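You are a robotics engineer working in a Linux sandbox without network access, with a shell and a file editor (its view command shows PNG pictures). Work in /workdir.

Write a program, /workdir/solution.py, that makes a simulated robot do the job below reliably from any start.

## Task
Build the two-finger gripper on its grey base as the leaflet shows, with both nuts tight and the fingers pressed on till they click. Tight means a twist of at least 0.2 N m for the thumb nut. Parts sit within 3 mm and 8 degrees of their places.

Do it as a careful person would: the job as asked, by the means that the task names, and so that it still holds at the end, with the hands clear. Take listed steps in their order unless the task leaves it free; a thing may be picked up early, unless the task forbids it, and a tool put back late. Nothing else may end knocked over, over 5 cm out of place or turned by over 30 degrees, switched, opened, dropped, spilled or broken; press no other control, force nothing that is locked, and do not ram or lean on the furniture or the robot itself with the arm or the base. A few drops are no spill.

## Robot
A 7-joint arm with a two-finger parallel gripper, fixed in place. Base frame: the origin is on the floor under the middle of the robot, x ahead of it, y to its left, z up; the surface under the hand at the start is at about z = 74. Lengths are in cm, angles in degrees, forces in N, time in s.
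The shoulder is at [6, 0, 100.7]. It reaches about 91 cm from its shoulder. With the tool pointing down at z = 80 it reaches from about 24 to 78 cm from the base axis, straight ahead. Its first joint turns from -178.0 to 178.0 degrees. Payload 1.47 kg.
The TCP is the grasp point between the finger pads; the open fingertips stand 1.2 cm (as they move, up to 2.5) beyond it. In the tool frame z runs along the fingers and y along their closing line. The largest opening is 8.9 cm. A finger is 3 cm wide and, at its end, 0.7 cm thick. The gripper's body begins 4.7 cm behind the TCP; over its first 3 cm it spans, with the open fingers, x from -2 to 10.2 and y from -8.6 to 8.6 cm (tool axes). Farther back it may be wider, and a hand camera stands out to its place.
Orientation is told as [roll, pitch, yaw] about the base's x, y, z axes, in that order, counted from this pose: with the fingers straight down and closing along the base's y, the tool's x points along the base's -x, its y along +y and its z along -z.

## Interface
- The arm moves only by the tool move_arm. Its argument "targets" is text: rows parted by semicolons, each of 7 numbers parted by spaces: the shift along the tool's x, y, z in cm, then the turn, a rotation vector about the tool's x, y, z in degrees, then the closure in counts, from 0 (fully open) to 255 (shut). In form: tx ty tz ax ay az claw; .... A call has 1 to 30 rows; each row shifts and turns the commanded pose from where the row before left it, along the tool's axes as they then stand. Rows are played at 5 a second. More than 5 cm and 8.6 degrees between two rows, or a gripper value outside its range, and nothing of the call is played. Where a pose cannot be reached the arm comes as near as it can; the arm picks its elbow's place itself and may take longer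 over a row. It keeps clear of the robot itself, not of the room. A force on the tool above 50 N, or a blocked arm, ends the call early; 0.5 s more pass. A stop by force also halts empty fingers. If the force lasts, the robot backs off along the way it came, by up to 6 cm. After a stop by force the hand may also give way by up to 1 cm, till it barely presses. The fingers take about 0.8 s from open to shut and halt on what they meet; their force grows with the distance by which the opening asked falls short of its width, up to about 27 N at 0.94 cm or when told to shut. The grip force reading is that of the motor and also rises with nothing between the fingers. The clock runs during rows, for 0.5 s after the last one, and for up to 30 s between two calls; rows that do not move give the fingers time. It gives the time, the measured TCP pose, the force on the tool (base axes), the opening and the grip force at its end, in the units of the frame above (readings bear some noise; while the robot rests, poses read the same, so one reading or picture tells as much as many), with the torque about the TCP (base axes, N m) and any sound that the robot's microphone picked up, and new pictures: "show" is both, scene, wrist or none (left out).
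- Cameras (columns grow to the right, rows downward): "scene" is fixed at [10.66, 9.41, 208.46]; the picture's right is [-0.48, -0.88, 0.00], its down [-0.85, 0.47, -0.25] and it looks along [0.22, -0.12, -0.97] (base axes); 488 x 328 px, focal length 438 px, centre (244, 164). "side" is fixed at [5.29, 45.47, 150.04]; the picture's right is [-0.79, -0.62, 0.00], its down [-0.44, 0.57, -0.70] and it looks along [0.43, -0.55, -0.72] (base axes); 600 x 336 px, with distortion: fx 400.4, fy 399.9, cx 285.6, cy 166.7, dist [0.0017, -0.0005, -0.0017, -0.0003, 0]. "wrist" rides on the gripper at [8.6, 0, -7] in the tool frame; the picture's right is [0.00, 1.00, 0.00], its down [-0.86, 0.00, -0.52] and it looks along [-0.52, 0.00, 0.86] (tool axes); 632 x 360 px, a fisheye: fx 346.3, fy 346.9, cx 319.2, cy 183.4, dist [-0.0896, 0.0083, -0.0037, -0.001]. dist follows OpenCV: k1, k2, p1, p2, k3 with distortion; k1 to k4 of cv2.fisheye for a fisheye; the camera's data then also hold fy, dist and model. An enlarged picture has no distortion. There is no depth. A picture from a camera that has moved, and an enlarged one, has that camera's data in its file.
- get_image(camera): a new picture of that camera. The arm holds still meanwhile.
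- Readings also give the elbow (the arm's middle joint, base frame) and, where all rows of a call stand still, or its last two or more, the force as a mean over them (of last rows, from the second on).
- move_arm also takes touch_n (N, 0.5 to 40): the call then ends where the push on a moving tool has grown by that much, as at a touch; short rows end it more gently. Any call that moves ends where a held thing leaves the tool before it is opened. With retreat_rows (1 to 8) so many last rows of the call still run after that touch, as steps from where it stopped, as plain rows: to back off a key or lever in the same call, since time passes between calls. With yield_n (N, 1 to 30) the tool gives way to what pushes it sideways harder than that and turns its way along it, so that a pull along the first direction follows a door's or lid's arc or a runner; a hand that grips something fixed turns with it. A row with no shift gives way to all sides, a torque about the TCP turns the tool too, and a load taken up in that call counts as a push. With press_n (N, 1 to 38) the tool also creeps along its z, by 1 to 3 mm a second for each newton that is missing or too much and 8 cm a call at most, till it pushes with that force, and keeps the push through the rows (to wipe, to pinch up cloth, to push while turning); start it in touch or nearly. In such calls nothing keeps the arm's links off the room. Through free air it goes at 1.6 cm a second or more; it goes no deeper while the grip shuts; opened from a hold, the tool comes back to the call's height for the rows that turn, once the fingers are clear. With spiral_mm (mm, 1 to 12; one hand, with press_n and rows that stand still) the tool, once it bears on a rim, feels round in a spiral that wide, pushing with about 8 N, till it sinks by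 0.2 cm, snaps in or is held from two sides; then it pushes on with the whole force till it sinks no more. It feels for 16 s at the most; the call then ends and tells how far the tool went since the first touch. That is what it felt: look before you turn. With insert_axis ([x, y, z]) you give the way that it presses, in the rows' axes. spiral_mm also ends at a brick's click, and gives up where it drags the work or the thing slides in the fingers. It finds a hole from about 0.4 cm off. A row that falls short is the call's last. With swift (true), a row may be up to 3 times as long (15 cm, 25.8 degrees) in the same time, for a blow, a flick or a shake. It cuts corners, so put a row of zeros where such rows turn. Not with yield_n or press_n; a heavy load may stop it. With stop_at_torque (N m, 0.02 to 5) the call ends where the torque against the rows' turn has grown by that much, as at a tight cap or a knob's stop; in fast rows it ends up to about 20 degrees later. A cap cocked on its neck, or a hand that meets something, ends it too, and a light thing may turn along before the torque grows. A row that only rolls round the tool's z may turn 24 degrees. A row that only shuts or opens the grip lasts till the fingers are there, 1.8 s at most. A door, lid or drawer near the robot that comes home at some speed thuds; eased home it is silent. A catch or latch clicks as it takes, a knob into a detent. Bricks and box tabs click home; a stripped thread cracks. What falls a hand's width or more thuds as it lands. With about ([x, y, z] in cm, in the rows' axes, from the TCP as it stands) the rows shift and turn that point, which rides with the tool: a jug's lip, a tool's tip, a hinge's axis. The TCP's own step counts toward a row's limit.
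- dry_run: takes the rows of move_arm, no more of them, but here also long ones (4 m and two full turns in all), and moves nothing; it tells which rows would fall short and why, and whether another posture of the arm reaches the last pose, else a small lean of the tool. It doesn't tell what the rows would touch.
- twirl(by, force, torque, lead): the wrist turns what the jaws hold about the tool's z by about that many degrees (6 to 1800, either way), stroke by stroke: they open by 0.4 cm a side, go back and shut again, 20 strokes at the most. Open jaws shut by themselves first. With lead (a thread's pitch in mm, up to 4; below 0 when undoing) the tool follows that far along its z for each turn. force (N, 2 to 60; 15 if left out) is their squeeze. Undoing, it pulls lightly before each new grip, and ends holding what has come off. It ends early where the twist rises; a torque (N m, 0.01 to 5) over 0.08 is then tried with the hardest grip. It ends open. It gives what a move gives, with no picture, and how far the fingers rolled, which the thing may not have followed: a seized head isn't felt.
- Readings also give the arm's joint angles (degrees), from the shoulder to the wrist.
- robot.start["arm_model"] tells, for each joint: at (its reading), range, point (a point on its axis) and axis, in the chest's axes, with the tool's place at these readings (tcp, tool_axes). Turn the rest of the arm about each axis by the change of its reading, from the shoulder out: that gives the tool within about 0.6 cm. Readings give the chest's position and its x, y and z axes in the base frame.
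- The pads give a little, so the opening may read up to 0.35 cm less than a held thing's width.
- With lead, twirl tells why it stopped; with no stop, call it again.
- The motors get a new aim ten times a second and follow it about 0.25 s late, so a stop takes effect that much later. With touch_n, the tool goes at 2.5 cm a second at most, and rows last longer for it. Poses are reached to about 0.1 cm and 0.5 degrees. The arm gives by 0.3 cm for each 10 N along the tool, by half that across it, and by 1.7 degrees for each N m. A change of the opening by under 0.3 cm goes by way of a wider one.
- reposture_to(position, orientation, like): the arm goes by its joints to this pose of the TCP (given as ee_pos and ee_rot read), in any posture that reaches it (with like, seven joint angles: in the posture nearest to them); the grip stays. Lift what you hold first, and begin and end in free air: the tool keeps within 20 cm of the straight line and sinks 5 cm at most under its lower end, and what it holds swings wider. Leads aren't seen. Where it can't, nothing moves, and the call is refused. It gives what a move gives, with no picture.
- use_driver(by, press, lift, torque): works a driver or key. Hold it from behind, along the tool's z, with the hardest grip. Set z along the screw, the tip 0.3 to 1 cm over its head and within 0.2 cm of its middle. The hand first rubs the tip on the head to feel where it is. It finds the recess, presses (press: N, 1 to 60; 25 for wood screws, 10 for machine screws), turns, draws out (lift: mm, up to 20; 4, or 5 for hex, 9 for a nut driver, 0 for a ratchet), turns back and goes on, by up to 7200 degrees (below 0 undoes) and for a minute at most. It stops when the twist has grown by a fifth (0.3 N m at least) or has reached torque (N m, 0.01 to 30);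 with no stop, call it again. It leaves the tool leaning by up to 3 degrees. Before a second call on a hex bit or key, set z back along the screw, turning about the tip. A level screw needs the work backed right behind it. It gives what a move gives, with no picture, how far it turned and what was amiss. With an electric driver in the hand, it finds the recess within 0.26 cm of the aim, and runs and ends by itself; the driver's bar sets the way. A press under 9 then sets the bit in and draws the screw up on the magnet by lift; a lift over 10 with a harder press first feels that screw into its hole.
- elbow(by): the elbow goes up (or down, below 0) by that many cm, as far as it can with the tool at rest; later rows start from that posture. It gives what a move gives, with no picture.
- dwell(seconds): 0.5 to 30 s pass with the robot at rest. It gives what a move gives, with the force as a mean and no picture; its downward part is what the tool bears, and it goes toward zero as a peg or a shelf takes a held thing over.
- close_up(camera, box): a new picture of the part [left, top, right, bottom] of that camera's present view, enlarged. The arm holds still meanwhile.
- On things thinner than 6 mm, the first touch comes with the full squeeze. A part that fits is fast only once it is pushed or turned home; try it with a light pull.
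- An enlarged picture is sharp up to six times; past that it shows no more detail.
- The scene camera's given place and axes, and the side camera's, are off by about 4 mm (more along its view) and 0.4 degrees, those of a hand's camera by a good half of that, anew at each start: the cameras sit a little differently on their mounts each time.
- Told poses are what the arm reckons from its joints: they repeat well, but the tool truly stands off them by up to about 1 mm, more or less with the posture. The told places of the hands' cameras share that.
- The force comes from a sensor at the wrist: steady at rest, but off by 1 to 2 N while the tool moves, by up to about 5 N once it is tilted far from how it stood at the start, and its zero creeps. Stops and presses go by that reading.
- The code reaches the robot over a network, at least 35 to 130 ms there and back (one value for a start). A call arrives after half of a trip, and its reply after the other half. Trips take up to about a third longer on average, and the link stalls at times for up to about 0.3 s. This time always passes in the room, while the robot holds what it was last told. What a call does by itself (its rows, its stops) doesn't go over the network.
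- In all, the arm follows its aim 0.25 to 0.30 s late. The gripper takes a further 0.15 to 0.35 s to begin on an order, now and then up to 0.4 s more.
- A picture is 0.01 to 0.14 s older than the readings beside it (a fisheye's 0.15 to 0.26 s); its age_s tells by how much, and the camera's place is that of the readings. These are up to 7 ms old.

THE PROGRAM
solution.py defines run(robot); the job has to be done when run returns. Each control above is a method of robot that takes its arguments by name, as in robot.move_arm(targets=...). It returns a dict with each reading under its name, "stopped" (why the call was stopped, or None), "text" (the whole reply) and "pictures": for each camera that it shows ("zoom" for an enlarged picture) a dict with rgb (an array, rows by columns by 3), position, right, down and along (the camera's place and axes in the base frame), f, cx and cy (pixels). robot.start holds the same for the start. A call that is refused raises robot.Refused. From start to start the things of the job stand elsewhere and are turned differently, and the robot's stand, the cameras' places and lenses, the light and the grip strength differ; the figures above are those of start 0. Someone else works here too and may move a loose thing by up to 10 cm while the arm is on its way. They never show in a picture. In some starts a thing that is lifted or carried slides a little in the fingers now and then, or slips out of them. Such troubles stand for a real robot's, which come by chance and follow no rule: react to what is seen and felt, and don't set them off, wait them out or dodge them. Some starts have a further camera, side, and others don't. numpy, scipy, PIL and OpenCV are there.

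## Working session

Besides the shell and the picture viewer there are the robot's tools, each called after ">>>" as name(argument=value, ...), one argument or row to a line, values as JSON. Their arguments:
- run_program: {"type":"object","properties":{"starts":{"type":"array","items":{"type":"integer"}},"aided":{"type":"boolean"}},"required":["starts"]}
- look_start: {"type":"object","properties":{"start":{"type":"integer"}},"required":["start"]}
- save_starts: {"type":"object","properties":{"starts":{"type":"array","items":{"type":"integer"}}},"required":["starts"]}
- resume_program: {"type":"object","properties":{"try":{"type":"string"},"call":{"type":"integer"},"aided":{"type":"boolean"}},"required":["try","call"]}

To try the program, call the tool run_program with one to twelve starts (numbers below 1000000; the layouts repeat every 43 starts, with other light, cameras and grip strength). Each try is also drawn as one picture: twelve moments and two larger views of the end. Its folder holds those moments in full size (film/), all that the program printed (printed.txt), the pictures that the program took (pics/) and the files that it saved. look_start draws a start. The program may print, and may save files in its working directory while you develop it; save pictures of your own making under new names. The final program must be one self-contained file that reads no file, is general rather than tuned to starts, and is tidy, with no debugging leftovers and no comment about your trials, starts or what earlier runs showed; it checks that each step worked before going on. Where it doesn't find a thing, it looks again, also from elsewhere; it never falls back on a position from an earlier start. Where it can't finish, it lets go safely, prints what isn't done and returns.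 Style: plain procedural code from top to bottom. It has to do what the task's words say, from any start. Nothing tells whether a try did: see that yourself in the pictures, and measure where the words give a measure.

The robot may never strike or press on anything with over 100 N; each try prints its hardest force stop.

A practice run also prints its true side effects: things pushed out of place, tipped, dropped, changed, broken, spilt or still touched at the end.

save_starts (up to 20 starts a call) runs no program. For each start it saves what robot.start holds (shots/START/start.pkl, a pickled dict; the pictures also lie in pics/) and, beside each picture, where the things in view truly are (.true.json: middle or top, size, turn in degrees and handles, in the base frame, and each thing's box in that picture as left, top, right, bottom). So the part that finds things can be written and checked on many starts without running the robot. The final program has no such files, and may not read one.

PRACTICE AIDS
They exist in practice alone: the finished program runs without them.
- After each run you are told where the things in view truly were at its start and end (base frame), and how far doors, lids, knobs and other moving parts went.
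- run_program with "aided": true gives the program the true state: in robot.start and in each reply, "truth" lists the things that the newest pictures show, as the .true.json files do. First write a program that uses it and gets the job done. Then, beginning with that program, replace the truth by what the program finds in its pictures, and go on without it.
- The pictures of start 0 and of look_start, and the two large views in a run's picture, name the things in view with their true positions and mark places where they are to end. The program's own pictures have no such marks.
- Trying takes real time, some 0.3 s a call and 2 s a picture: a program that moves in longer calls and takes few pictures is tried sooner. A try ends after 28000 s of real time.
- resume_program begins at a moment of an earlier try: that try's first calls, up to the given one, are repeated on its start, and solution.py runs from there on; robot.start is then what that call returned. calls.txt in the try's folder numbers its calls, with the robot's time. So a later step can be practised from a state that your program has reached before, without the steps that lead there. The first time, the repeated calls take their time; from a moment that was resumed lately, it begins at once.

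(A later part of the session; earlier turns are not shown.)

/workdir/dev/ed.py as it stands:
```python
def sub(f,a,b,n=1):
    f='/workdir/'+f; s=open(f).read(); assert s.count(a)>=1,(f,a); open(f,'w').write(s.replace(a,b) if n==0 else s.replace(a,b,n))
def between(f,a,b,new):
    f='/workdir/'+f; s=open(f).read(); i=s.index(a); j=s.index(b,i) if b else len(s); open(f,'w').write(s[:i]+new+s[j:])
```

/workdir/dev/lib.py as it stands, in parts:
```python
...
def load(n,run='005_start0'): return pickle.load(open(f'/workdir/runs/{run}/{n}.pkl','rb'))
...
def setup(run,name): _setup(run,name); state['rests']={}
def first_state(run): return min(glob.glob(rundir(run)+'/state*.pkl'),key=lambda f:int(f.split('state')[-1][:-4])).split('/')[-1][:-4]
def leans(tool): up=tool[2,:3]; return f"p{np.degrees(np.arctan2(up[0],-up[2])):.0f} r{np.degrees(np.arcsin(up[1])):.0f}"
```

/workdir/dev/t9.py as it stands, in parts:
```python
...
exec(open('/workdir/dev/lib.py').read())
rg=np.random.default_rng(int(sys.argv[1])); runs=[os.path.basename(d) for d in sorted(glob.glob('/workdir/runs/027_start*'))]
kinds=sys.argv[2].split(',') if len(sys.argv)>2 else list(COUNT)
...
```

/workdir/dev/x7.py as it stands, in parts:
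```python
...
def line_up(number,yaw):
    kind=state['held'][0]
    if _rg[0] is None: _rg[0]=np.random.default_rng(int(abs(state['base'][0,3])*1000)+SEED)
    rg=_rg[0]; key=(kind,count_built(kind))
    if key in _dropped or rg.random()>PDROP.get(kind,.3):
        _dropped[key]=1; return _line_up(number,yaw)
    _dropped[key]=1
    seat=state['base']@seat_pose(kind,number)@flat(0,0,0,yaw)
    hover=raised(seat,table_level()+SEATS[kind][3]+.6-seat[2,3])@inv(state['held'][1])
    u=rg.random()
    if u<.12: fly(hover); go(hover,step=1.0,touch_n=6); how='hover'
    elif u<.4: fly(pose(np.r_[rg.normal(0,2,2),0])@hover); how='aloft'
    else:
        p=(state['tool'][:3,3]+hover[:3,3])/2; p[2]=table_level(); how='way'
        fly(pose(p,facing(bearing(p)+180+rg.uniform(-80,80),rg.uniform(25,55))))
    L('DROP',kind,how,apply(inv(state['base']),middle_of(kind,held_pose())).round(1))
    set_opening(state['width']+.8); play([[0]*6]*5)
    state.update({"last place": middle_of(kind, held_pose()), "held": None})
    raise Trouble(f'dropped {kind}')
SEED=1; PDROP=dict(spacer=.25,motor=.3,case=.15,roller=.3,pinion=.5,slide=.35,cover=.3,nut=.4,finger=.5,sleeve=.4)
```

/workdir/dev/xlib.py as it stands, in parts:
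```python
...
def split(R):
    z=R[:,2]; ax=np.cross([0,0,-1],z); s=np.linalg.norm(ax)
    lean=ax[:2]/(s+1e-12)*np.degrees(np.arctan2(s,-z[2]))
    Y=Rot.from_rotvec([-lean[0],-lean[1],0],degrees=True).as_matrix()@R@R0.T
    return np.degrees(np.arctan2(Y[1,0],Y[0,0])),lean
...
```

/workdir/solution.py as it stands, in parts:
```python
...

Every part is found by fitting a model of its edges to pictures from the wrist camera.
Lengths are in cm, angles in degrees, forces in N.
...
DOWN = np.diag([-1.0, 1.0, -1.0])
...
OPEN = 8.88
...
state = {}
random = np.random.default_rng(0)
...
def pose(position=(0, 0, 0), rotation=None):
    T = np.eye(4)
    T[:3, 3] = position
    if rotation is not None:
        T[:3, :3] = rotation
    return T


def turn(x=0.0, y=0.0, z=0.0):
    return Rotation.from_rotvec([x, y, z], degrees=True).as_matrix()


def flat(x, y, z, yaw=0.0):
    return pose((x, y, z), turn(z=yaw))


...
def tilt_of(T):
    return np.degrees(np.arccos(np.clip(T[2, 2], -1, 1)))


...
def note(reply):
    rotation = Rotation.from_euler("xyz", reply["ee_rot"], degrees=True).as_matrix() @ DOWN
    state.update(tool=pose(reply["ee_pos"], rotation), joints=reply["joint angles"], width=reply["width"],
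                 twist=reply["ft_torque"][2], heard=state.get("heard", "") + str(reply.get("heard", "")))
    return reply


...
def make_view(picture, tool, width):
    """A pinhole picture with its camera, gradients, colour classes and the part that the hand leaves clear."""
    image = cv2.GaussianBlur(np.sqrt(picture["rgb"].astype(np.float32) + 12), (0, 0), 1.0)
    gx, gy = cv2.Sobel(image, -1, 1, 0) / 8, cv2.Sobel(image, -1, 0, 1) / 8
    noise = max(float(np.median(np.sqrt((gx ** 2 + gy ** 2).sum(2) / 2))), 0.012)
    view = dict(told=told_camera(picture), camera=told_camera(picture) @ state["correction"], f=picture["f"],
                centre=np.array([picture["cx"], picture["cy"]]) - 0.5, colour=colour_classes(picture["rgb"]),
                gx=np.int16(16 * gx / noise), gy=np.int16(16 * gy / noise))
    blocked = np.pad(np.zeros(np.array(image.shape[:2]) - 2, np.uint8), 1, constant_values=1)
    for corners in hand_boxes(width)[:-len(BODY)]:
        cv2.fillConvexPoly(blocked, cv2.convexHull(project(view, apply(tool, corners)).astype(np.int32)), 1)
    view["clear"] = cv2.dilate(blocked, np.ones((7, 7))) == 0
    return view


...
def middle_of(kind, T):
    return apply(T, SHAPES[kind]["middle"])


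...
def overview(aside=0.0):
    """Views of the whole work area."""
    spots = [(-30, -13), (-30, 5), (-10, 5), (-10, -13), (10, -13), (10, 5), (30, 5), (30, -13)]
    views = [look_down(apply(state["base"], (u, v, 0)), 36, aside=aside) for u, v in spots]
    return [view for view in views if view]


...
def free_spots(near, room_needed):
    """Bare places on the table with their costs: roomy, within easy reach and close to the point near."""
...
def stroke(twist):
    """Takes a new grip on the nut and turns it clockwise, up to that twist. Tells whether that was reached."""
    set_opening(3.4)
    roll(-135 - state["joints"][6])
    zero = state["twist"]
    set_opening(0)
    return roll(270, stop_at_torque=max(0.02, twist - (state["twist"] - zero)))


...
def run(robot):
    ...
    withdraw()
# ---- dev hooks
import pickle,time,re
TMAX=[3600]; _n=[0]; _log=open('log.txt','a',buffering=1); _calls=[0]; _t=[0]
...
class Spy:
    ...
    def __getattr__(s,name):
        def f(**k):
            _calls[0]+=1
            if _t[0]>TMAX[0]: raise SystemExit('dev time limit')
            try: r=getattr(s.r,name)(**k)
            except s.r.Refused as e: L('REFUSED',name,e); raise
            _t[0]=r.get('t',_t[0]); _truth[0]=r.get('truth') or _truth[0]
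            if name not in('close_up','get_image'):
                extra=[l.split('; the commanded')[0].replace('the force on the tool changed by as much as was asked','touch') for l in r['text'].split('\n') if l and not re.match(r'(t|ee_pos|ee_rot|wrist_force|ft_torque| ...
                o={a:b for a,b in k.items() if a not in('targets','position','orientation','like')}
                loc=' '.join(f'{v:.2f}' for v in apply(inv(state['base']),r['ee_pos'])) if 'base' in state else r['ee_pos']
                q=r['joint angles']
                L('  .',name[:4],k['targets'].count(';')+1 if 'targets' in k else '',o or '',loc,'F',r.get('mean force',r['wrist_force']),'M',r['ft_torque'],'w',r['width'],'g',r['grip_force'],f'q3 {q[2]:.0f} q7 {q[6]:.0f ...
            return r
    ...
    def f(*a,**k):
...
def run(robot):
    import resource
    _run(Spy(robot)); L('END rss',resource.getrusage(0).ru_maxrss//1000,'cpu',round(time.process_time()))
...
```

>>> run_program(
  starts=[43,46,52,55,57,61],
  aided=true,
)

```text
start 43: the program crashed; ended at 97 s after 64 calls; force stops 0; side effects: grip spacer0 is still touched; picture: runs/028_start43/film.png
truly, at the start (base frame, cm): gear motor middle [61.8, -15.0, 76.8], turned -93.0 degrees; gear case middle [61.6, 15.8, 74.9], turned 13.0 degrees; brass pinion middle [44.3, -19.1, 75.1], turned -131.0 degrees; slotted cover middle [54.4, -25.8, 75.4], turned -96.0 degrees; spacer tube middle [28.5, 17.3, 75.8], turned 135.0 degrees; guide roller middle [37.7, 23.5, 74.6], turned 5.0 degrees; toothed slide middle [33.6, -36.7, 75.6], turned -146.0 degrees; finger sleeve middle [40.3, -4.2, 75.2], turned -68.0 degrees; spacer tube middle [40.2, 7.3, 75.8], turned -48.0 degrees; guide roller middle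 [34.7, 17.1, 74.6], turned 66.0 degrees; toothed slide middle [28.3, -13.9, 75.6], turned -42.0 degrees; finger sleeve middle [34.8, 7.1, 75.2], turned -102.0 degrees; thumb nut middle [46.9, 5.2, 75.2], turned 7.0 degrees; gripper finger middle [40.7, -10.7, 77.1], turned -28.0 degrees; thumb nut middle [38.9, 11.8, 75.2], turned -31.0 degrees; gripper finger middle [58.7, -5.3, 77.1], turned -157.0 degrees
truly, at the end (base frame, cm): gear motor middle [61.8, -15.0, 76.8], turned -93.0 degrees; gear case middle [61.6, 15.8, 74.9], turned 13.0 degrees; brass pinion middle [44.3, -19.1, 75.1], turned -131.0 degrees; slotted cover middle [54.4, -25.8, 75.4], turned -96.0 degrees; spacer tube middle [28.5, 17.4, 75.8], turned 135.0 degrees; guide roller middle [37.7, 23.5, 74.6], turned 5.0 degrees; toothed slide middle [33.6, -36.7, 75.6], turned -146.0 degrees; finger sleeve middle [40.3, -4.2, 75.2], turned -68.0 degrees; spacer tube middle [40.2, 7.3, 75.8], turned -48.0 degrees; guide roller middle [34.7, 17.1, 74.6], turned 66.0 degrees; toothed slide middle [28.3, -13.9, 75.6], turned -42.0 degrees; finger sleeve middle [34.8, 7.1, 75.2], turned -102.0 degrees; thumb nut middle [46.9, 5.2, 75.2], turned 7.0 degrees; gripper finger middle [40.7, -10.7, 77.1], turned -28.0 degrees; thumb nut middle [38.9, 11.8, 75.2], turned -31.0 degrees; gripper finger middle [58.7, -5.3, 77.1], turned -157.0 degrees
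Traceback (most recent call last):
  File "solution.py", line 1840, in run
    _run(Spy(robot)); L('END rss',resource.getrusage(0).ru_maxrss//1000,'cpu',round(time.process_time()))
    ~~~~^^^^^^^^^^^^
  File "solution.py", line 1747, in run
    install(kind)
    ~~~~~~~^^^^^^
  File "solution.py", line 1701, in install
    next_move(kind)
    ~~~~~~~~~^^^^^^
  File "solution.py", line 1687, in next_move
    if take(*thing) and thing[0] == kind:
       ~~~~^^^^^^^^
  File "solution.py", line 1812, in f
    L(name,*[x for x in a if isinstance(x,(str,int,float))]); q=name=='hunt'; _quiet[0]+=q; r=g(*a,**k); _quiet[0]-=q
                                                                                              ~^^^^^^^^
  File "solution.py", line 1374, in take
    state["tried"] += [grasp["tool"]] * (tilt_of(T) > 10)
                      ~~~~~~~~~~~~~~~~^~~~~~~~~~~~~~~~~~~
TypeError: can't multiply sequence by non-int of type 'numpy.bool'

start 46: the program crashed; ended at 97 s after 64 calls; force stops 0; side effects: grip spacer1 is still touched; picture: runs/028_start46/film.png
truly, at the start (base frame, cm): gear motor middle [41.5, 10.4, 76.8], turned -71.0 degrees; gear case middle [54.1, 16.9, 74.9], turned 177.0 degrees; brass pinion middle [44.3, -33.6, 75.1], turned -140.0 degrees; slotted cover middle [57.1, -33.9, 75.4], turned -88.0 degrees; spacer tube middle [33.1, 23.4, 75.8], turned -177.0 degrees; guide roller middle [41.6, 3.5, 74.6], turned 100.0 degrees; toothed slide middle [43.6, -46.4, 75.6], turned -146.0 degrees; finger sleeve middle [39.4, -16.1, 75.2], turned -68.0 degrees; spacer tube middle [32.1, -20.5, 75.8], turned 20.0 degrees; guide roller middle [56.6, -3.5, 74.6], turned 97.0 degrees; toothed slide middle [36.7, -24.2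, 75.6], turned 67.0 degrees; finger sleeve middle [41.9, -0.3, 75.2], turned -58.0 degrees; thumb nut middle [29.3, 15.9, 75.2], turned 54.0 degrees; gripper finger middle [59.3, -9.5, 77.1], turned -94.0 degrees; thumb nut middle [36.9, 17.5, 75.2], turned -67.0 degrees; gripper finger middle [34.4, -14.0, 77.1], turned 49.0 degrees
truly, at the end (base frame, cm): gear motor middle [41.5, 10.4, 76.8], turned -71.0 degrees; gear case middle [54.1, 16.9, 74.9], turned 177.0 degrees; brass pinion middle [44.3, -33.6, 75.1], turned -140.0 degrees; slotted cover middle [57.1, -33.9, 75.4], turned -88.0 degrees; spacer tube middle [33.1, 23.4, 75.8], turned -177.0 degrees; guide roller middle [41.6, 3.5, 74.6], turned 100.0 degrees; toothed slide middle [43.6, -46.4, 75.6], turned -146.0 degrees; finger sleeve middle [39.4, -16.1, 75.2], turned -68.0 degrees; spacer tube middle [31.9, -20.5, 75.8], turned 19.0 degrees; guide roller middle [56.6, -3.5, 74.6], turned 97.0 degrees; toothed slide middle [36.7, -24.2, 75.6], turned 67.0 degrees; finger sleeve middle [41.9, -0.3, 75.2], turned -58.0 degrees; thumb nut middle [29.3, 15.9, 75.2], turned 54.0 degrees; gripper finger middle [59.3, -9.5, 77.1], turned -94.0 degrees; thumb nut middle [36.9, 17.5, 75.2], turned -67.0 degrees; gripper finger middle [34.4, -14.0, 77.1], turned 49.0 degrees
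Traceback (most recent call last):
  File "solution.py", line 1840, in run
    _run(Spy(robot)); L('END rss',resource.getrusage(0).ru_maxrss//1000,'cpu',round(time.process_time()))
    ~~~~^^^^^^^^^^^^
  File "solution.py", line 1747, in run
    install(kind)
    ~~~~~~~^^^^^^
  File "solution.py", line 1701, in install
    next_move(kind)
    ~~~~~~~~~^^^^^^
  File "solution.py", line 1687, in next_move
    if take(*thing) and thing[0] == kind:
       ~~~~^^^^^^^^
  File "solution.py", line 1812, in f
    L(name,*[x for x in a if isinstance(x,(str,int,float))]); q=name=='hunt'; _quiet[0]+=q; r=g(*a,**k); _quiet[0]-=q
                                                                                              ~^^^^^^^^
  File "solution.py", line 1374, in take
    state["tried"] += [grasp["tool"]] * (tilt_of(T) > 10)
                      ~~~~~~~~~~~~~~~~^~~~~~~~~~~~~~~~~~~
TypeError: can't multiply sequence by non-int of type 'numpy.bool'

start 52: the program crashed; ended at 85 s after 58 calls; force stops 0; side effects: grip spacer0 is still touched; picture: runs/028_start52/film.png
truly, at the start (base frame, cm): gear motor middle [43.2, 49.5, 76.8], turned -22.0 degrees; gear case middle [59.5, 53.0, 74.9], turned -68.0 degrees; brass pinion middle [56.9, 28.1, 75.1], turned -170.0 degrees; slotted cover middle [77.4, 24.0, 75.4], turned -54.0 degrees; spacer tube middle [30.1, 54.9, 75.8], turned -97.0 degrees; guide roller middle [45.4, 39.2, 74.6], turned -161.0 degrees; toothed slide middle [55.2, 21.4, 75.6], turned -36.0 degrees; finger sleeve middle [40.6, 31.4, 75.2], turned -69.0 degrees; spacer tube middle [28.4, 45.5, 75.8], turned 30.0 degrees; guide roller middle [36.6, 63.4, 74.6], turned -131.0 degrees; toothed slide middle [61.7, 21.0,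 75.6], turned -35.0 degrees; finger sleeve middle [38.3, 43.1, 75.2], turned -34.0 degrees; thumb nut middle [48.3, 25.4, 75.2], turned 55.0 degrees; gripper finger middle [75.7, 38.4, 77.1], turned 99.0 degrees; thumb nut middle [32.8, 41.3, 75.2], turned -46.0 degrees; gripper finger middle [67.6, 32.5, 77.1], turned -20.0 degrees
truly, at the end (base frame, cm): gear motor middle [43.2, 49.5, 76.8], turned -22.0 degrees; gear case middle [59.5, 53.0, 74.9], turned -68.0 degrees; brass pinion middle [56.9, 28.1, 75.1], turned -170.0 degrees; slotted cover middle [77.4, 24.0, 75.4], turned -54.0 degrees; spacer tube middle [30.2, 54.8, 75.8], turned -97.0 degrees; guide roller middle [45.4, 39.2, 74.6], turned -161.0 degrees; toothed slide middle [55.2, 21.4, 75.6], turned -36.0 degrees; finger sleeve middle [40.6, 31.4, 75.2], turned -69.0 degrees; spacer tube middle [28.4, 45.5, 75.8], turned 30.0 degrees; guide roller middle [36.6, 63.4, 74.6], turned -131.0 degrees; toothed slide middle [61.7, 21.0, 75.6], turned -35.0 degrees; finger sleeve middle [38.3, 43.1, 75.2], turned -34.0 degrees; thumb nut middle [48.3, 25.4, 75.2], turned 55.0 degrees; gripper finger middle [75.7, 38.4, 77.1], turned 99.0 degrees; thumb nut middle [32.8, 41.3, 75.2], turned -46.0 degrees; gripper finger middle [67.6, 32.5, 77.1], turned -20.0 degrees
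Traceback (most recent call last):
  File "solution.py", line 1840, in run
    _run(Spy(robot)); L('END rss',resource.getrusage(0).ru_maxrss//1000,'cpu',round(time.process_time()))
    ~~~~^^^^^^^^^^^^
  File "solution.py", line 1747, in run
    install(kind)
    ~~~~~~~^^^^^^
  File "solution.py", line 1701, in install
    next_move(kind)
    ~~~~~~~~~^^^^^^
  File "solution.py", line 1687, in next_move
    if take(*thing) and thing[0] == kind:
       ~~~~^^^^^^^^
  File "solution.py", line 1812, in f
    L(name,*[x for x in a if isinstance(x,(str,int,float))]); q=name=='hunt'; _quiet[0]+=q; r=g(*a,**k); _quiet[0]-=q
                                                                                              ~^^^^^^^^
  File "solution.py", line 1374, in take
    state["tried"] += [grasp["tool"]] * (tilt_of(T) > 10)
                      ~~~~~~~~~~~~~~~~^~~~~~~~~~~~~~~~~~~
TypeError: can't multiply sequence by non-int of type 'numpy.bool'

start 55: the program crashed; ended at 88 s after 58 calls; force stops 0; side effects: grip spacer0 is still touched; picture: runs/028_start55/film.png
truly, at the start (base frame, cm): gear motor middle [15.3, 67.5, 76.8], turned 1.0 degrees; gear case middle [27.8, 60.6, 74.9], turned -27.0 degrees; brass pinion middle [36.3, 25.6, 75.1], turned -4.0 degrees; slotted cover middle [49.3, 22.6, 75.4], turned -47.0 degrees; spacer tube middle [23.8, 45.8, 75.8], turned -174.0 degrees; guide roller middle [7.9, 43.5, 74.6], turned -45.0 degrees; toothed slide middle [58.4, 25.6, 75.6], turned -100.0 degrees; finger sleeve middle [25.6, 37.3, 75.2], turned -11.0 degrees; spacer tube middle [-5.3, 50.6, 75.8], turned -48.0 degrees; guide roller middle [37.8, 52.8, 74.6], turned -73.0 degrees; toothed slide middle [51.3, 41.0, 75.6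], turned 170.0 degrees; finger sleeve middle [19.9, 51.8, 75.2], turned -43.0 degrees; thumb nut middle [11.6, 53.3, 75.2], turned 25.0 degrees; gripper finger middle [42.9, 47.7, 77.1], turned 74.0 degrees; thumb nut middle [12.8, 28.4, 75.2], turned -148.0 degrees; gripper finger middle [55.8, 9.4, 77.1], turned -90.0 degrees
truly, at the end (base frame, cm): gear motor middle [15.3, 67.5, 76.8], turned 1.0 degrees; gear case middle [27.8, 60.6, 74.9], turned -27.0 degrees; brass pinion middle [36.3, 25.6, 75.1], turned -4.0 degrees; slotted cover middle [49.3, 22.6, 75.4], turned -47.0 degrees; spacer tube middle [23.9, 45.7, 75.8], turned -173.0 degrees; guide roller middle [7.9, 43.5, 74.6], turned -45.0 degrees; toothed slide middle [58.4, 25.6, 75.6], turned -100.0 degrees; finger sleeve middle [25.6, 37.3, 75.2], turned -11.0 degrees; spacer tube middle [-5.3, 50.6, 75.8], turned -48.0 degrees; guide roller middle [37.8, 52.8, 74.6], turned -73.0 degrees; toothed slide middle [51.3, 41.0, 75.6], turned 170.0 degrees; finger sleeve middle [19.9, 51.8, 75.2], turned -43.0 degrees; thumb nut middle [11.6, 53.3, 75.2], turned 25.0 degrees; gripper finger middle [42.9, 47.7, 77.1], turned 74.0 degrees; thumb nut middle [12.8, 28.4, 75.2], turned -148.0 degrees; gripper finger middle [55.8, 9.4, 77.1], turned -90.0 degrees
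Traceback (most recent call last):
  File "solution.py", line 1840, in run
    _run(Spy(robot)); L('END rss',resource.getrusage(0).ru_maxrss//1000,'cpu',round(time.process_time()))
    ~~~~^^^^^^^^^^^^
  File "solution.py", line 1747, in run
    install(kind)
    ~~~~~~~^^^^^^
  File "solution.py", line 1701, in install
    next_move(kind)
    ~~~~~~~~~^^^^^^
  File "solution.py", line 1687, in next_move
    if take(*thing) and thing[0] == kind:
       ~~~~^^^^^^^^
  File "solution.py", line 1812, in f
    L(name,*[x for x in a if isinstance(x,(str,int,float))]); q=name=='hunt'; _quiet[0]+=q; r=g(*a,**k); _quiet[0]-=q
                                                                                              ~^^^^^^^^
  File "solution.py", line 1374, in take
    state["tried"] += [grasp["tool"]] * (tilt_of(T) > 10)
                      ~~~~~~~~~~~~~~~~^~~~~~~~~~~~~~~~~~~
TypeError: can't multiply sequence by non-int of type 'numpy.bool'

start 57: the program crashed; ended at 85 s after 58 calls; force stops 0; side effects: grip spacer0 is still touched; picture: runs/028_start57/film.png
truly, at the start (base frame, cm): gear motor middle [29.8, 49.7, 76.8], turned -50.0 degrees; gear case middle [33.7, 58.4, 74.9], turned -53.0 degrees; brass pinion middle [26.9, 41.5, 75.1], turned 163.0 degrees; slotted cover middle [64.4, 21.8, 75.4], turned -47.0 degrees; spacer tube middle [34.3, 37.3, 75.8], turned 159.0 degrees; guide roller middle [55.9, 17.4, 74.6], turned -73.0 degrees; toothed slide middle [50.4, 11.8, 75.6], turned -123.0 degrees; finger sleeve middle [32.3, 26.3, 75.2], turned -13.0 degrees; spacer tube middle [8.8, 48.9, 75.8], turned 5.0 degrees; guide roller middle [21.5, 49.0, 74.6], turned 120.0 degrees; toothed slide middle [55.5, 41.4, 75.6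], turned -21.0 degrees; finger sleeve middle [39.5, 27.7, 75.2], turned -73.0 degrees; thumb nut middle [38.0, 47.7, 75.2], turned 101.0 degrees; gripper finger middle [44.9, 28.3, 77.1], turned -126.0 degrees; thumb nut middle [15.1, 42.4, 75.2], turned 140.0 degrees; gripper finger middle [46.7, 53.1, 77.1], turned -77.0 degrees
truly, at the end (base frame, cm): gear motor middle [29.8, 49.7, 76.8], turned -50.0 degrees; gear case middle [33.7, 58.4, 74.9], turned -53.0 degrees; brass pinion middle [26.9, 41.5, 75.1], turned 163.0 degrees; slotted cover middle [64.4, 21.8, 75.4], turned -47.0 degrees; spacer tube middle [34.3, 37.3, 75.8], turned 159.0 degrees; guide roller middle [55.9, 17.4, 74.6], turned -73.0 degrees; toothed slide middle [50.4, 11.8, 75.6], turned -123.0 degrees; finger sleeve middle [32.3, 26.3, 75.2], turned -13.0 degrees; spacer tube middle [8.8, 48.9, 75.8], turned 5.0 degrees; guide roller middle [21.5, 49.0, 74.6], turned 120.0 degrees; toothed slide middle [55.5, 41.4, 75.6], turned -21.0 degrees; finger sleeve middle [39.5, 27.7, 75.2], turned -73.0 degrees; thumb nut middle [38.0, 47.7, 75.2], turned 101.0 degrees; gripper finger middle [44.9, 28.3, 77.1], turned -126.0 degrees; thumb nut middle [15.1, 42.4, 75.2], turned 140.0 degrees; gripper finger middle [46.7, 53.1, 77.1], turned -77.0 degrees
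Traceback (most recent call last):
  File "solution.py", line 1840, in run
    _run(Spy(robot)); L('END rss',resource.getrusage(0).ru_maxrss//1000,'cpu',round(time.process_time()))
    ~~~~^^^^^^^^^^^^
  File "solution.py", line 1747, in run
    install(kind)
    ~~~~~~~^^^^^^
  File "solution.py", line 1701, in install
    next_move(kind)
    ~~~~~~~~~^^^^^^
  File "solution.py", line 1687, in next_move
    if take(*thing) and thing[0] == kind:
       ~~~~^^^^^^^^
  File "solution.py", line 1812, in f
    L(name,*[x for x in a if isinstance(x,(str,int,float))]); q=name=='hunt'; _quiet[0]+=q; r=g(*a,**k); _quiet[0]-=q
                                                                                              ~^^^^^^^^
  File "solution.py", line 1374, in take
    state["tried"] += [grasp["tool"]] * (tilt_of(T) > 10)
                      ~~~~~~~~~~~~~~~~^~~~~~~~~~~~~~~~~~~
TypeError: can't multiply sequence by non-int of type 'numpy.bool'

start 61: the program crashed; ended at 82 s after 58 calls; force stops 0; side effects: grip spacer0 is still touched; picture: runs/028_start61/film.png
truly, at the start (base frame, cm): gear motor middle [44.5, 15.7, 76.8], turned 84.0 degrees; gear case middle [29.4, 50.8, 74.9], turned -44.0 degrees; brass pinion middle [42.0, 47.0, 75.1], turned -122.0 degrees; slotted cover middle [57.8, 16.4, 75.4], turned -56.0 degrees; spacer tube middle [54.0, 33.8, 75.8], turned -49.0 degrees; guide roller middle [23.3, 34.7, 74.6], turned -144.0 degrees; toothed slide middle [70.1, 20.7, 75.6], turned -106.0 degrees; finger sleeve middle [41.4, 24.4, 75.2], turned -49.0 degrees; spacer tube middle [13.8, 45.4, 75.8], turned -52.0 degrees; guide roller middle [41.6, 7.5, 74.6], turned -160.0 degrees; toothed slide middle [62.9, 27.1,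 75.6], turned 69.0 degrees; finger sleeve middle [29.6, 29.4, 75.2], turned -40.0 degrees; thumb nut middle [38.3, 28.0, 75.2], turned -146.0 degrees; gripper finger middle [27.6, 23.1, 77.1], turned 92.0 degrees; thumb nut middle [30.7, 18.3, 75.2], turned 131.0 degrees; gripper finger middle [37.5, 20.6, 77.1], turned -108.0 degrees
truly, at the end (base frame, cm): gear motor middle [44.5, 15.7, 76.8], turned 84.0 degrees; gear case middle [29.4, 50.8, 74.9], turned -44.0 degrees; brass pinion middle [42.0, 47.0, 75.1], turned -122.0 degrees; slotted cover middle [57.8, 16.4, 75.4], turned -56.0 degrees; spacer tube middle [53.9, 33.9, 75.8], turned -48.0 degrees; guide roller middle [23.3, 34.7, 74.6], turned -144.0 degrees; toothed slide middle [70.1, 20.7, 75.6], turned -106.0 degrees; finger sleeve middle [41.4, 24.4, 75.2], turned -49.0 degrees; spacer tube middle [13.8, 45.4, 75.8], turned -52.0 degrees; guide roller middle [41.6, 7.5, 74.6], turned -160.0 degrees; toothed slide middle [62.9, 27.1, 75.6], turned 69.0 degrees; finger sleeve middle [29.6, 29.4, 75.2], turned -40.0 degrees; thumb nut middle [38.3, 28.0, 75.2], turned -146.0 degrees; gripper finger middle [27.6, 23.1, 77.1], turned 92.0 degrees; thumb nut middle [30.7, 18.3, 75.2], turned 131.0 degrees; gripper finger middle [37.5, 20.6, 77.1], turned -108.0 degrees
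Traceback (most recent call last):
  File "solution.py", line 1840, in run
    _run(Spy(robot)); L('END rss',resource.getrusage(0).ru_maxrss//1000,'cpu',round(time.process_time()))
    ~~~~^^^^^^^^^^^^
  File "solution.py", line 1747, in run
    install(kind)
    ~~~~~~~^^^^^^
  File "solution.py", line 1701, in install
    next_move(kind)
    ~~~~~~~~~^^^^^^
  File "solution.py", line 1687, in next_move
    if take(*thing) and thing[0] == kind:
       ~~~~^^^^^^^^
  File "solution.py", line 1812, in f
    L(name,*[x for x in a if isinstance(x,(str,int,float))]); q=name=='hunt'; _quiet[0]+=q; r=g(*a,**k); _quiet[0]-=q
                                                                                              ~^^^^^^^^
  File "solution.py", line 1374, in take
    state["tried"] += [grasp["tool"]] * (tilt_of(T) > 10)
                      ~~~~~~~~~~~~~~~~^~~~~~~~~~~~~~~~~~~
TypeError: can't multiply sequence by non-int of type 'numpy.bool'
```

```bash
cd /workdir; python - <<'E'
exec(open('dev/ed.py').read())
sub('src/60_handling.py','''    state["tried"] += [grasp["tool"]] * (tilt_of(T) > 10)
''','''    if tilt_of(T) > 10:
        state["tried"].append(grasp["tool"])
''')
E
cat > dev/mock.py <<'E'
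# smoke test of the control flow: perfect kinematic robot, stubbed vision, random failures.  mock.py SEED PFAIL [file]
import sys,os,pickle,glob,time
os.makedirs('/tmp/mock',exist_ok=True); os.chdir('/tmp/mock')
SRC=open(sys.argv[3] if len(sys.argv)>3 else '/workdir/solution.py').read(); main,_,hooks=SRC.partition('# ---- dev hooks')
exec(compile(main,'solution.py','exec'))
rg=np.random.default_rng(int(sys.argv[1])); PF=float(sys.argv[2]); d=sorted(glob.glob('/workdir/runs/027_start*'))[int(sys.argv[1])%8]
S0=pickle.load(open(f"/workdir/shots/{int(d.split('start')[1])%43}/start.pkl",'rb')); st0=pickle.load(open(min(glob.glob(d+'/state*.pkl'),key=lambda f:int(f.split('state')[-1][:-4])),'rb'))
PIC=pickle.load(open(d+'/v012.pkl','rb')); PIC['rgb']=cv2.imdecode(PIC['rgb'],1); lost=[]; W=[None]
class Robot:
    start=S0
    class Refused(Exception): pass
    def __init__(s): s.T=pose(S0['ee_pos'],Rotation.from_euler('xyz',S0['ee_rot'],degrees=True).as_matrix()@DOWN); s.q=S0['joint angles']; s.w=OPEN; s.t=0
    def reply(s,stopped=None):
        s.t+=2; return {'t':s.t,'ee_pos':s.T[:3,3].round(2).tolist(),'ee_rot':Rotation.from_matrix(s.T[:3,:3]@DOWN).as_euler('xyz',degrees=True).tolist(),'joint angles':list(s.q),'width':s.w,'ft_torque':[0,0,0],'wrist_force':[0,0,0],'grip_force':0,'stopped':stopped,'text':'','heard':'snap' if rg.random()>PF else ''}
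    def move_arm(s,targets,**o):
        rows=[list(map(float,r.split())) for r in targets.split(';')]; assert 1<=len(rows)<=30
        for r in rows: assert norm(r[:3])<=5 and (norm(r[3:6])<=8.6 or norm(r[3:5])==0 and abs(r[5])<=24) and 0<=r[6]<=255,r; s.T=s.T@pose(r[:3],turn(*r[3:6]))
        ask=max(0,OPEN-.035*r[6]); s.w=ask if W[0] is None or ask>W[0] else W[0]-.1
        return s.reply('stop' if 'stop_at_torque' in o and rg.random()<.5 or 'touch_n' in o and rg.random()<PF/3 else None)
    def reposture_to(s,position,orientation,like):
        if rg.random()<PF/5: raise s.Refused('no')
        s.T=pose(position,Rotation.from_euler('xyz',orientation,degrees=True).as_matrix()@DOWN); s.q=like
        if state['held'] and rg.random()<PF: s.w=0; W[0]=None
        return s.reply()
    def twirl(s,**k): return s.reply()
    def close_up(s,camera,box): return {'pictures':{'zoom':PIC},'text':''}
_V=[None]; _mk=make_view
def make_view(p,t,w): _V[0]=_V[0] or _mk(p,t,w); return dict(_V[0])
def fit(kind,T,views,spread,others=(),axes=None): return T,(0.0 if not views else .8 if rg.random()>PF else .1)
def find_base(): return st0['base']
def calibrate(): pass
def survey(): state.update(loose=st0['loose'],ground=st0['ground'],table=st0['table'],correction=st0['correction']); state['last place']=st0['base'][:3,3]; overview()
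def search(kind,views,rest,centre,extent,count):
    if rg.random()<3*PF: return []
    T=flat(0,0,0,rg.uniform(0,360))@rest; T=pose(np.r_[(centre-middle_of(kind,T))[:2],0])@T
    if extent==1.5 and CUR[0] is not None: T=CUR[0]
    return [(rg.uniform(.6,.9),T)]
CUR=[None]; _lc=look_closely
def look_closely(kind,T): CUR[0]=T; return _lc(kind,T)
_ss=strange_spots
def strange_spots(kind,views): _ss(kind,views); return [free_spots(state['base'][:3,3],6)[rg.integers(40)][1]] if rg.random()<.8 else []
def evolve(kind,views,places,floor): return [pose(places[0],Rotation.random(random_state=1).as_matrix())]
_rf=reach_for
def reach_for(kind,T,grasp): W[0]=grasp['width']; _rf(kind,T,grasp)
if hooks: exec(compile(hooks,'hooks','exec')); TMAX[0]=1e9
t0=time.time(); R=Robot(); run(R); print('built',len(state['built']),'calls',R.t//2,round(time.time()-t0),'s')
E
./build.sh dev x7.py; export OMP_NUM_THREADS=1 OPENBLAS_NUM_THREADS=1; (timeout 500 python dev/mock.py 1 0.03 2>&1 | tail -8 > /tmp/m1.txt &) ; timeout 500 python dev/mock.py 2 0.0 2>&1 | tail -8; sleep 20; cat /tmp/m1.txt
```

```text
1865 solution.py
Trying again: dropped spacer.
Trying again: dropped roller.
Trying again: dropped roller.
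Trying again: dropped slide.
Trying again: dropped nut.
Trying again: dropped sleeve.
The gripper is built.
built 16 calls 582 17 s
Trying again: dropped case.
Trying again: the roller has slipped out of the fingers.
Trying again: dropped slide.
Trying again: the arm doesn't get there.
Trying again: dropped cover.
Trying again: dropped sleeve.
The gripper is built.
built 16 calls 667 33 s
```

```bash
cd /workdir; export OMP_NUM_THREADS=1 OPENBLAS_NUM_THREADS=1; (for s in 3 5 7; do timeout 200 python dev/mock.py $s 0.12 2>&1 | sort | uniq -c | tail -22; done > /tmp/m1.txt &) ; for s in 4 6 8; do timeout 200 python dev/mock.py $s 0.07 2>&1 | grep -v 'Trying again' | tail -8; done; sleep 30; cat /tmp/m1.txt | cut -c1-120
```

```text
Stopped: a finger doesn't show in its place. Not done: the last check.
built 16 calls 1218 78 s
Stopped: a sleeve doesn't show in its place. Not done: the last check.
built 16 calls 694 34 s
Stopped: a nut doesn't show in its place. Not done: the last check.
built 16 calls 925 67 s
      1 Stopped: a nut can't be built in. Not done: nut, finger, sleeve.
      1 Trying again: dropped pinion.
      4 Trying again: the arm doesn't get there.
      1 Trying again: the cover has slipped out of the fingers.
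      1 Trying again: the fingers meet something on the way to the pinion.
      1 Trying again: the fingers meet something on the way to the spacer.
      1 Trying again: the nut doesn't get down to the table.
      1 Trying again: the nut doesn't show properly in the fingers.
      6 Trying again: the nut has slipped out of the fingers.
      2 Trying again: the nut is no longer where it was.
      1 Trying again: the pinion has slipped out of the fingers.
      3 Trying again: the pinion is no longer where it was.
      2 Trying again: the roller has slipped out of the fingers.
      1 built 11 calls 980 83 s
      1 Trying again: the case has slipped out of the fingers.
      1 Trying again: the cover is no longer where it was.
      3 Trying again: the finger has slipped out of the fingers.
      1 Trying again: the finger is no longer where it was.
      1 Trying again: the fingers meet something on the way to the finger.
      1 Trying again: the fingers meet something on the way to the roller.
      1 Trying again: the fingers meet something on the way to the sleeve.
      1 Trying again: the fingers meet something on the way to the slide.
      1 Trying again: the fingers meet something on the way to the spacer.
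      1 Trying again: the nut doesn't get down to the table.
      1 Trying again: the nut has slipped out of the fingers.
      1 Trying again: the nut is no longer where it was.
      1 Trying again: the pinion has slipped out of the fingers.
      1 Trying again: the roller has slipped out of the fingers.
      3 Trying again: the roller is no longer where it was.
      1 Trying again: the sleeve doesn't sit right.
      2 Trying again: the sleeve has slipped out of the fingers.
      1 Trying again: the sleeve is no longer where it was.
      1 Trying again: the slide has slipped out of the fingers.
      1 Trying again: the slide is no longer where it was.
      1 Trying again: the spacer has slipped out of the fingers.
      1 built 16 calls 1272 100 s
```

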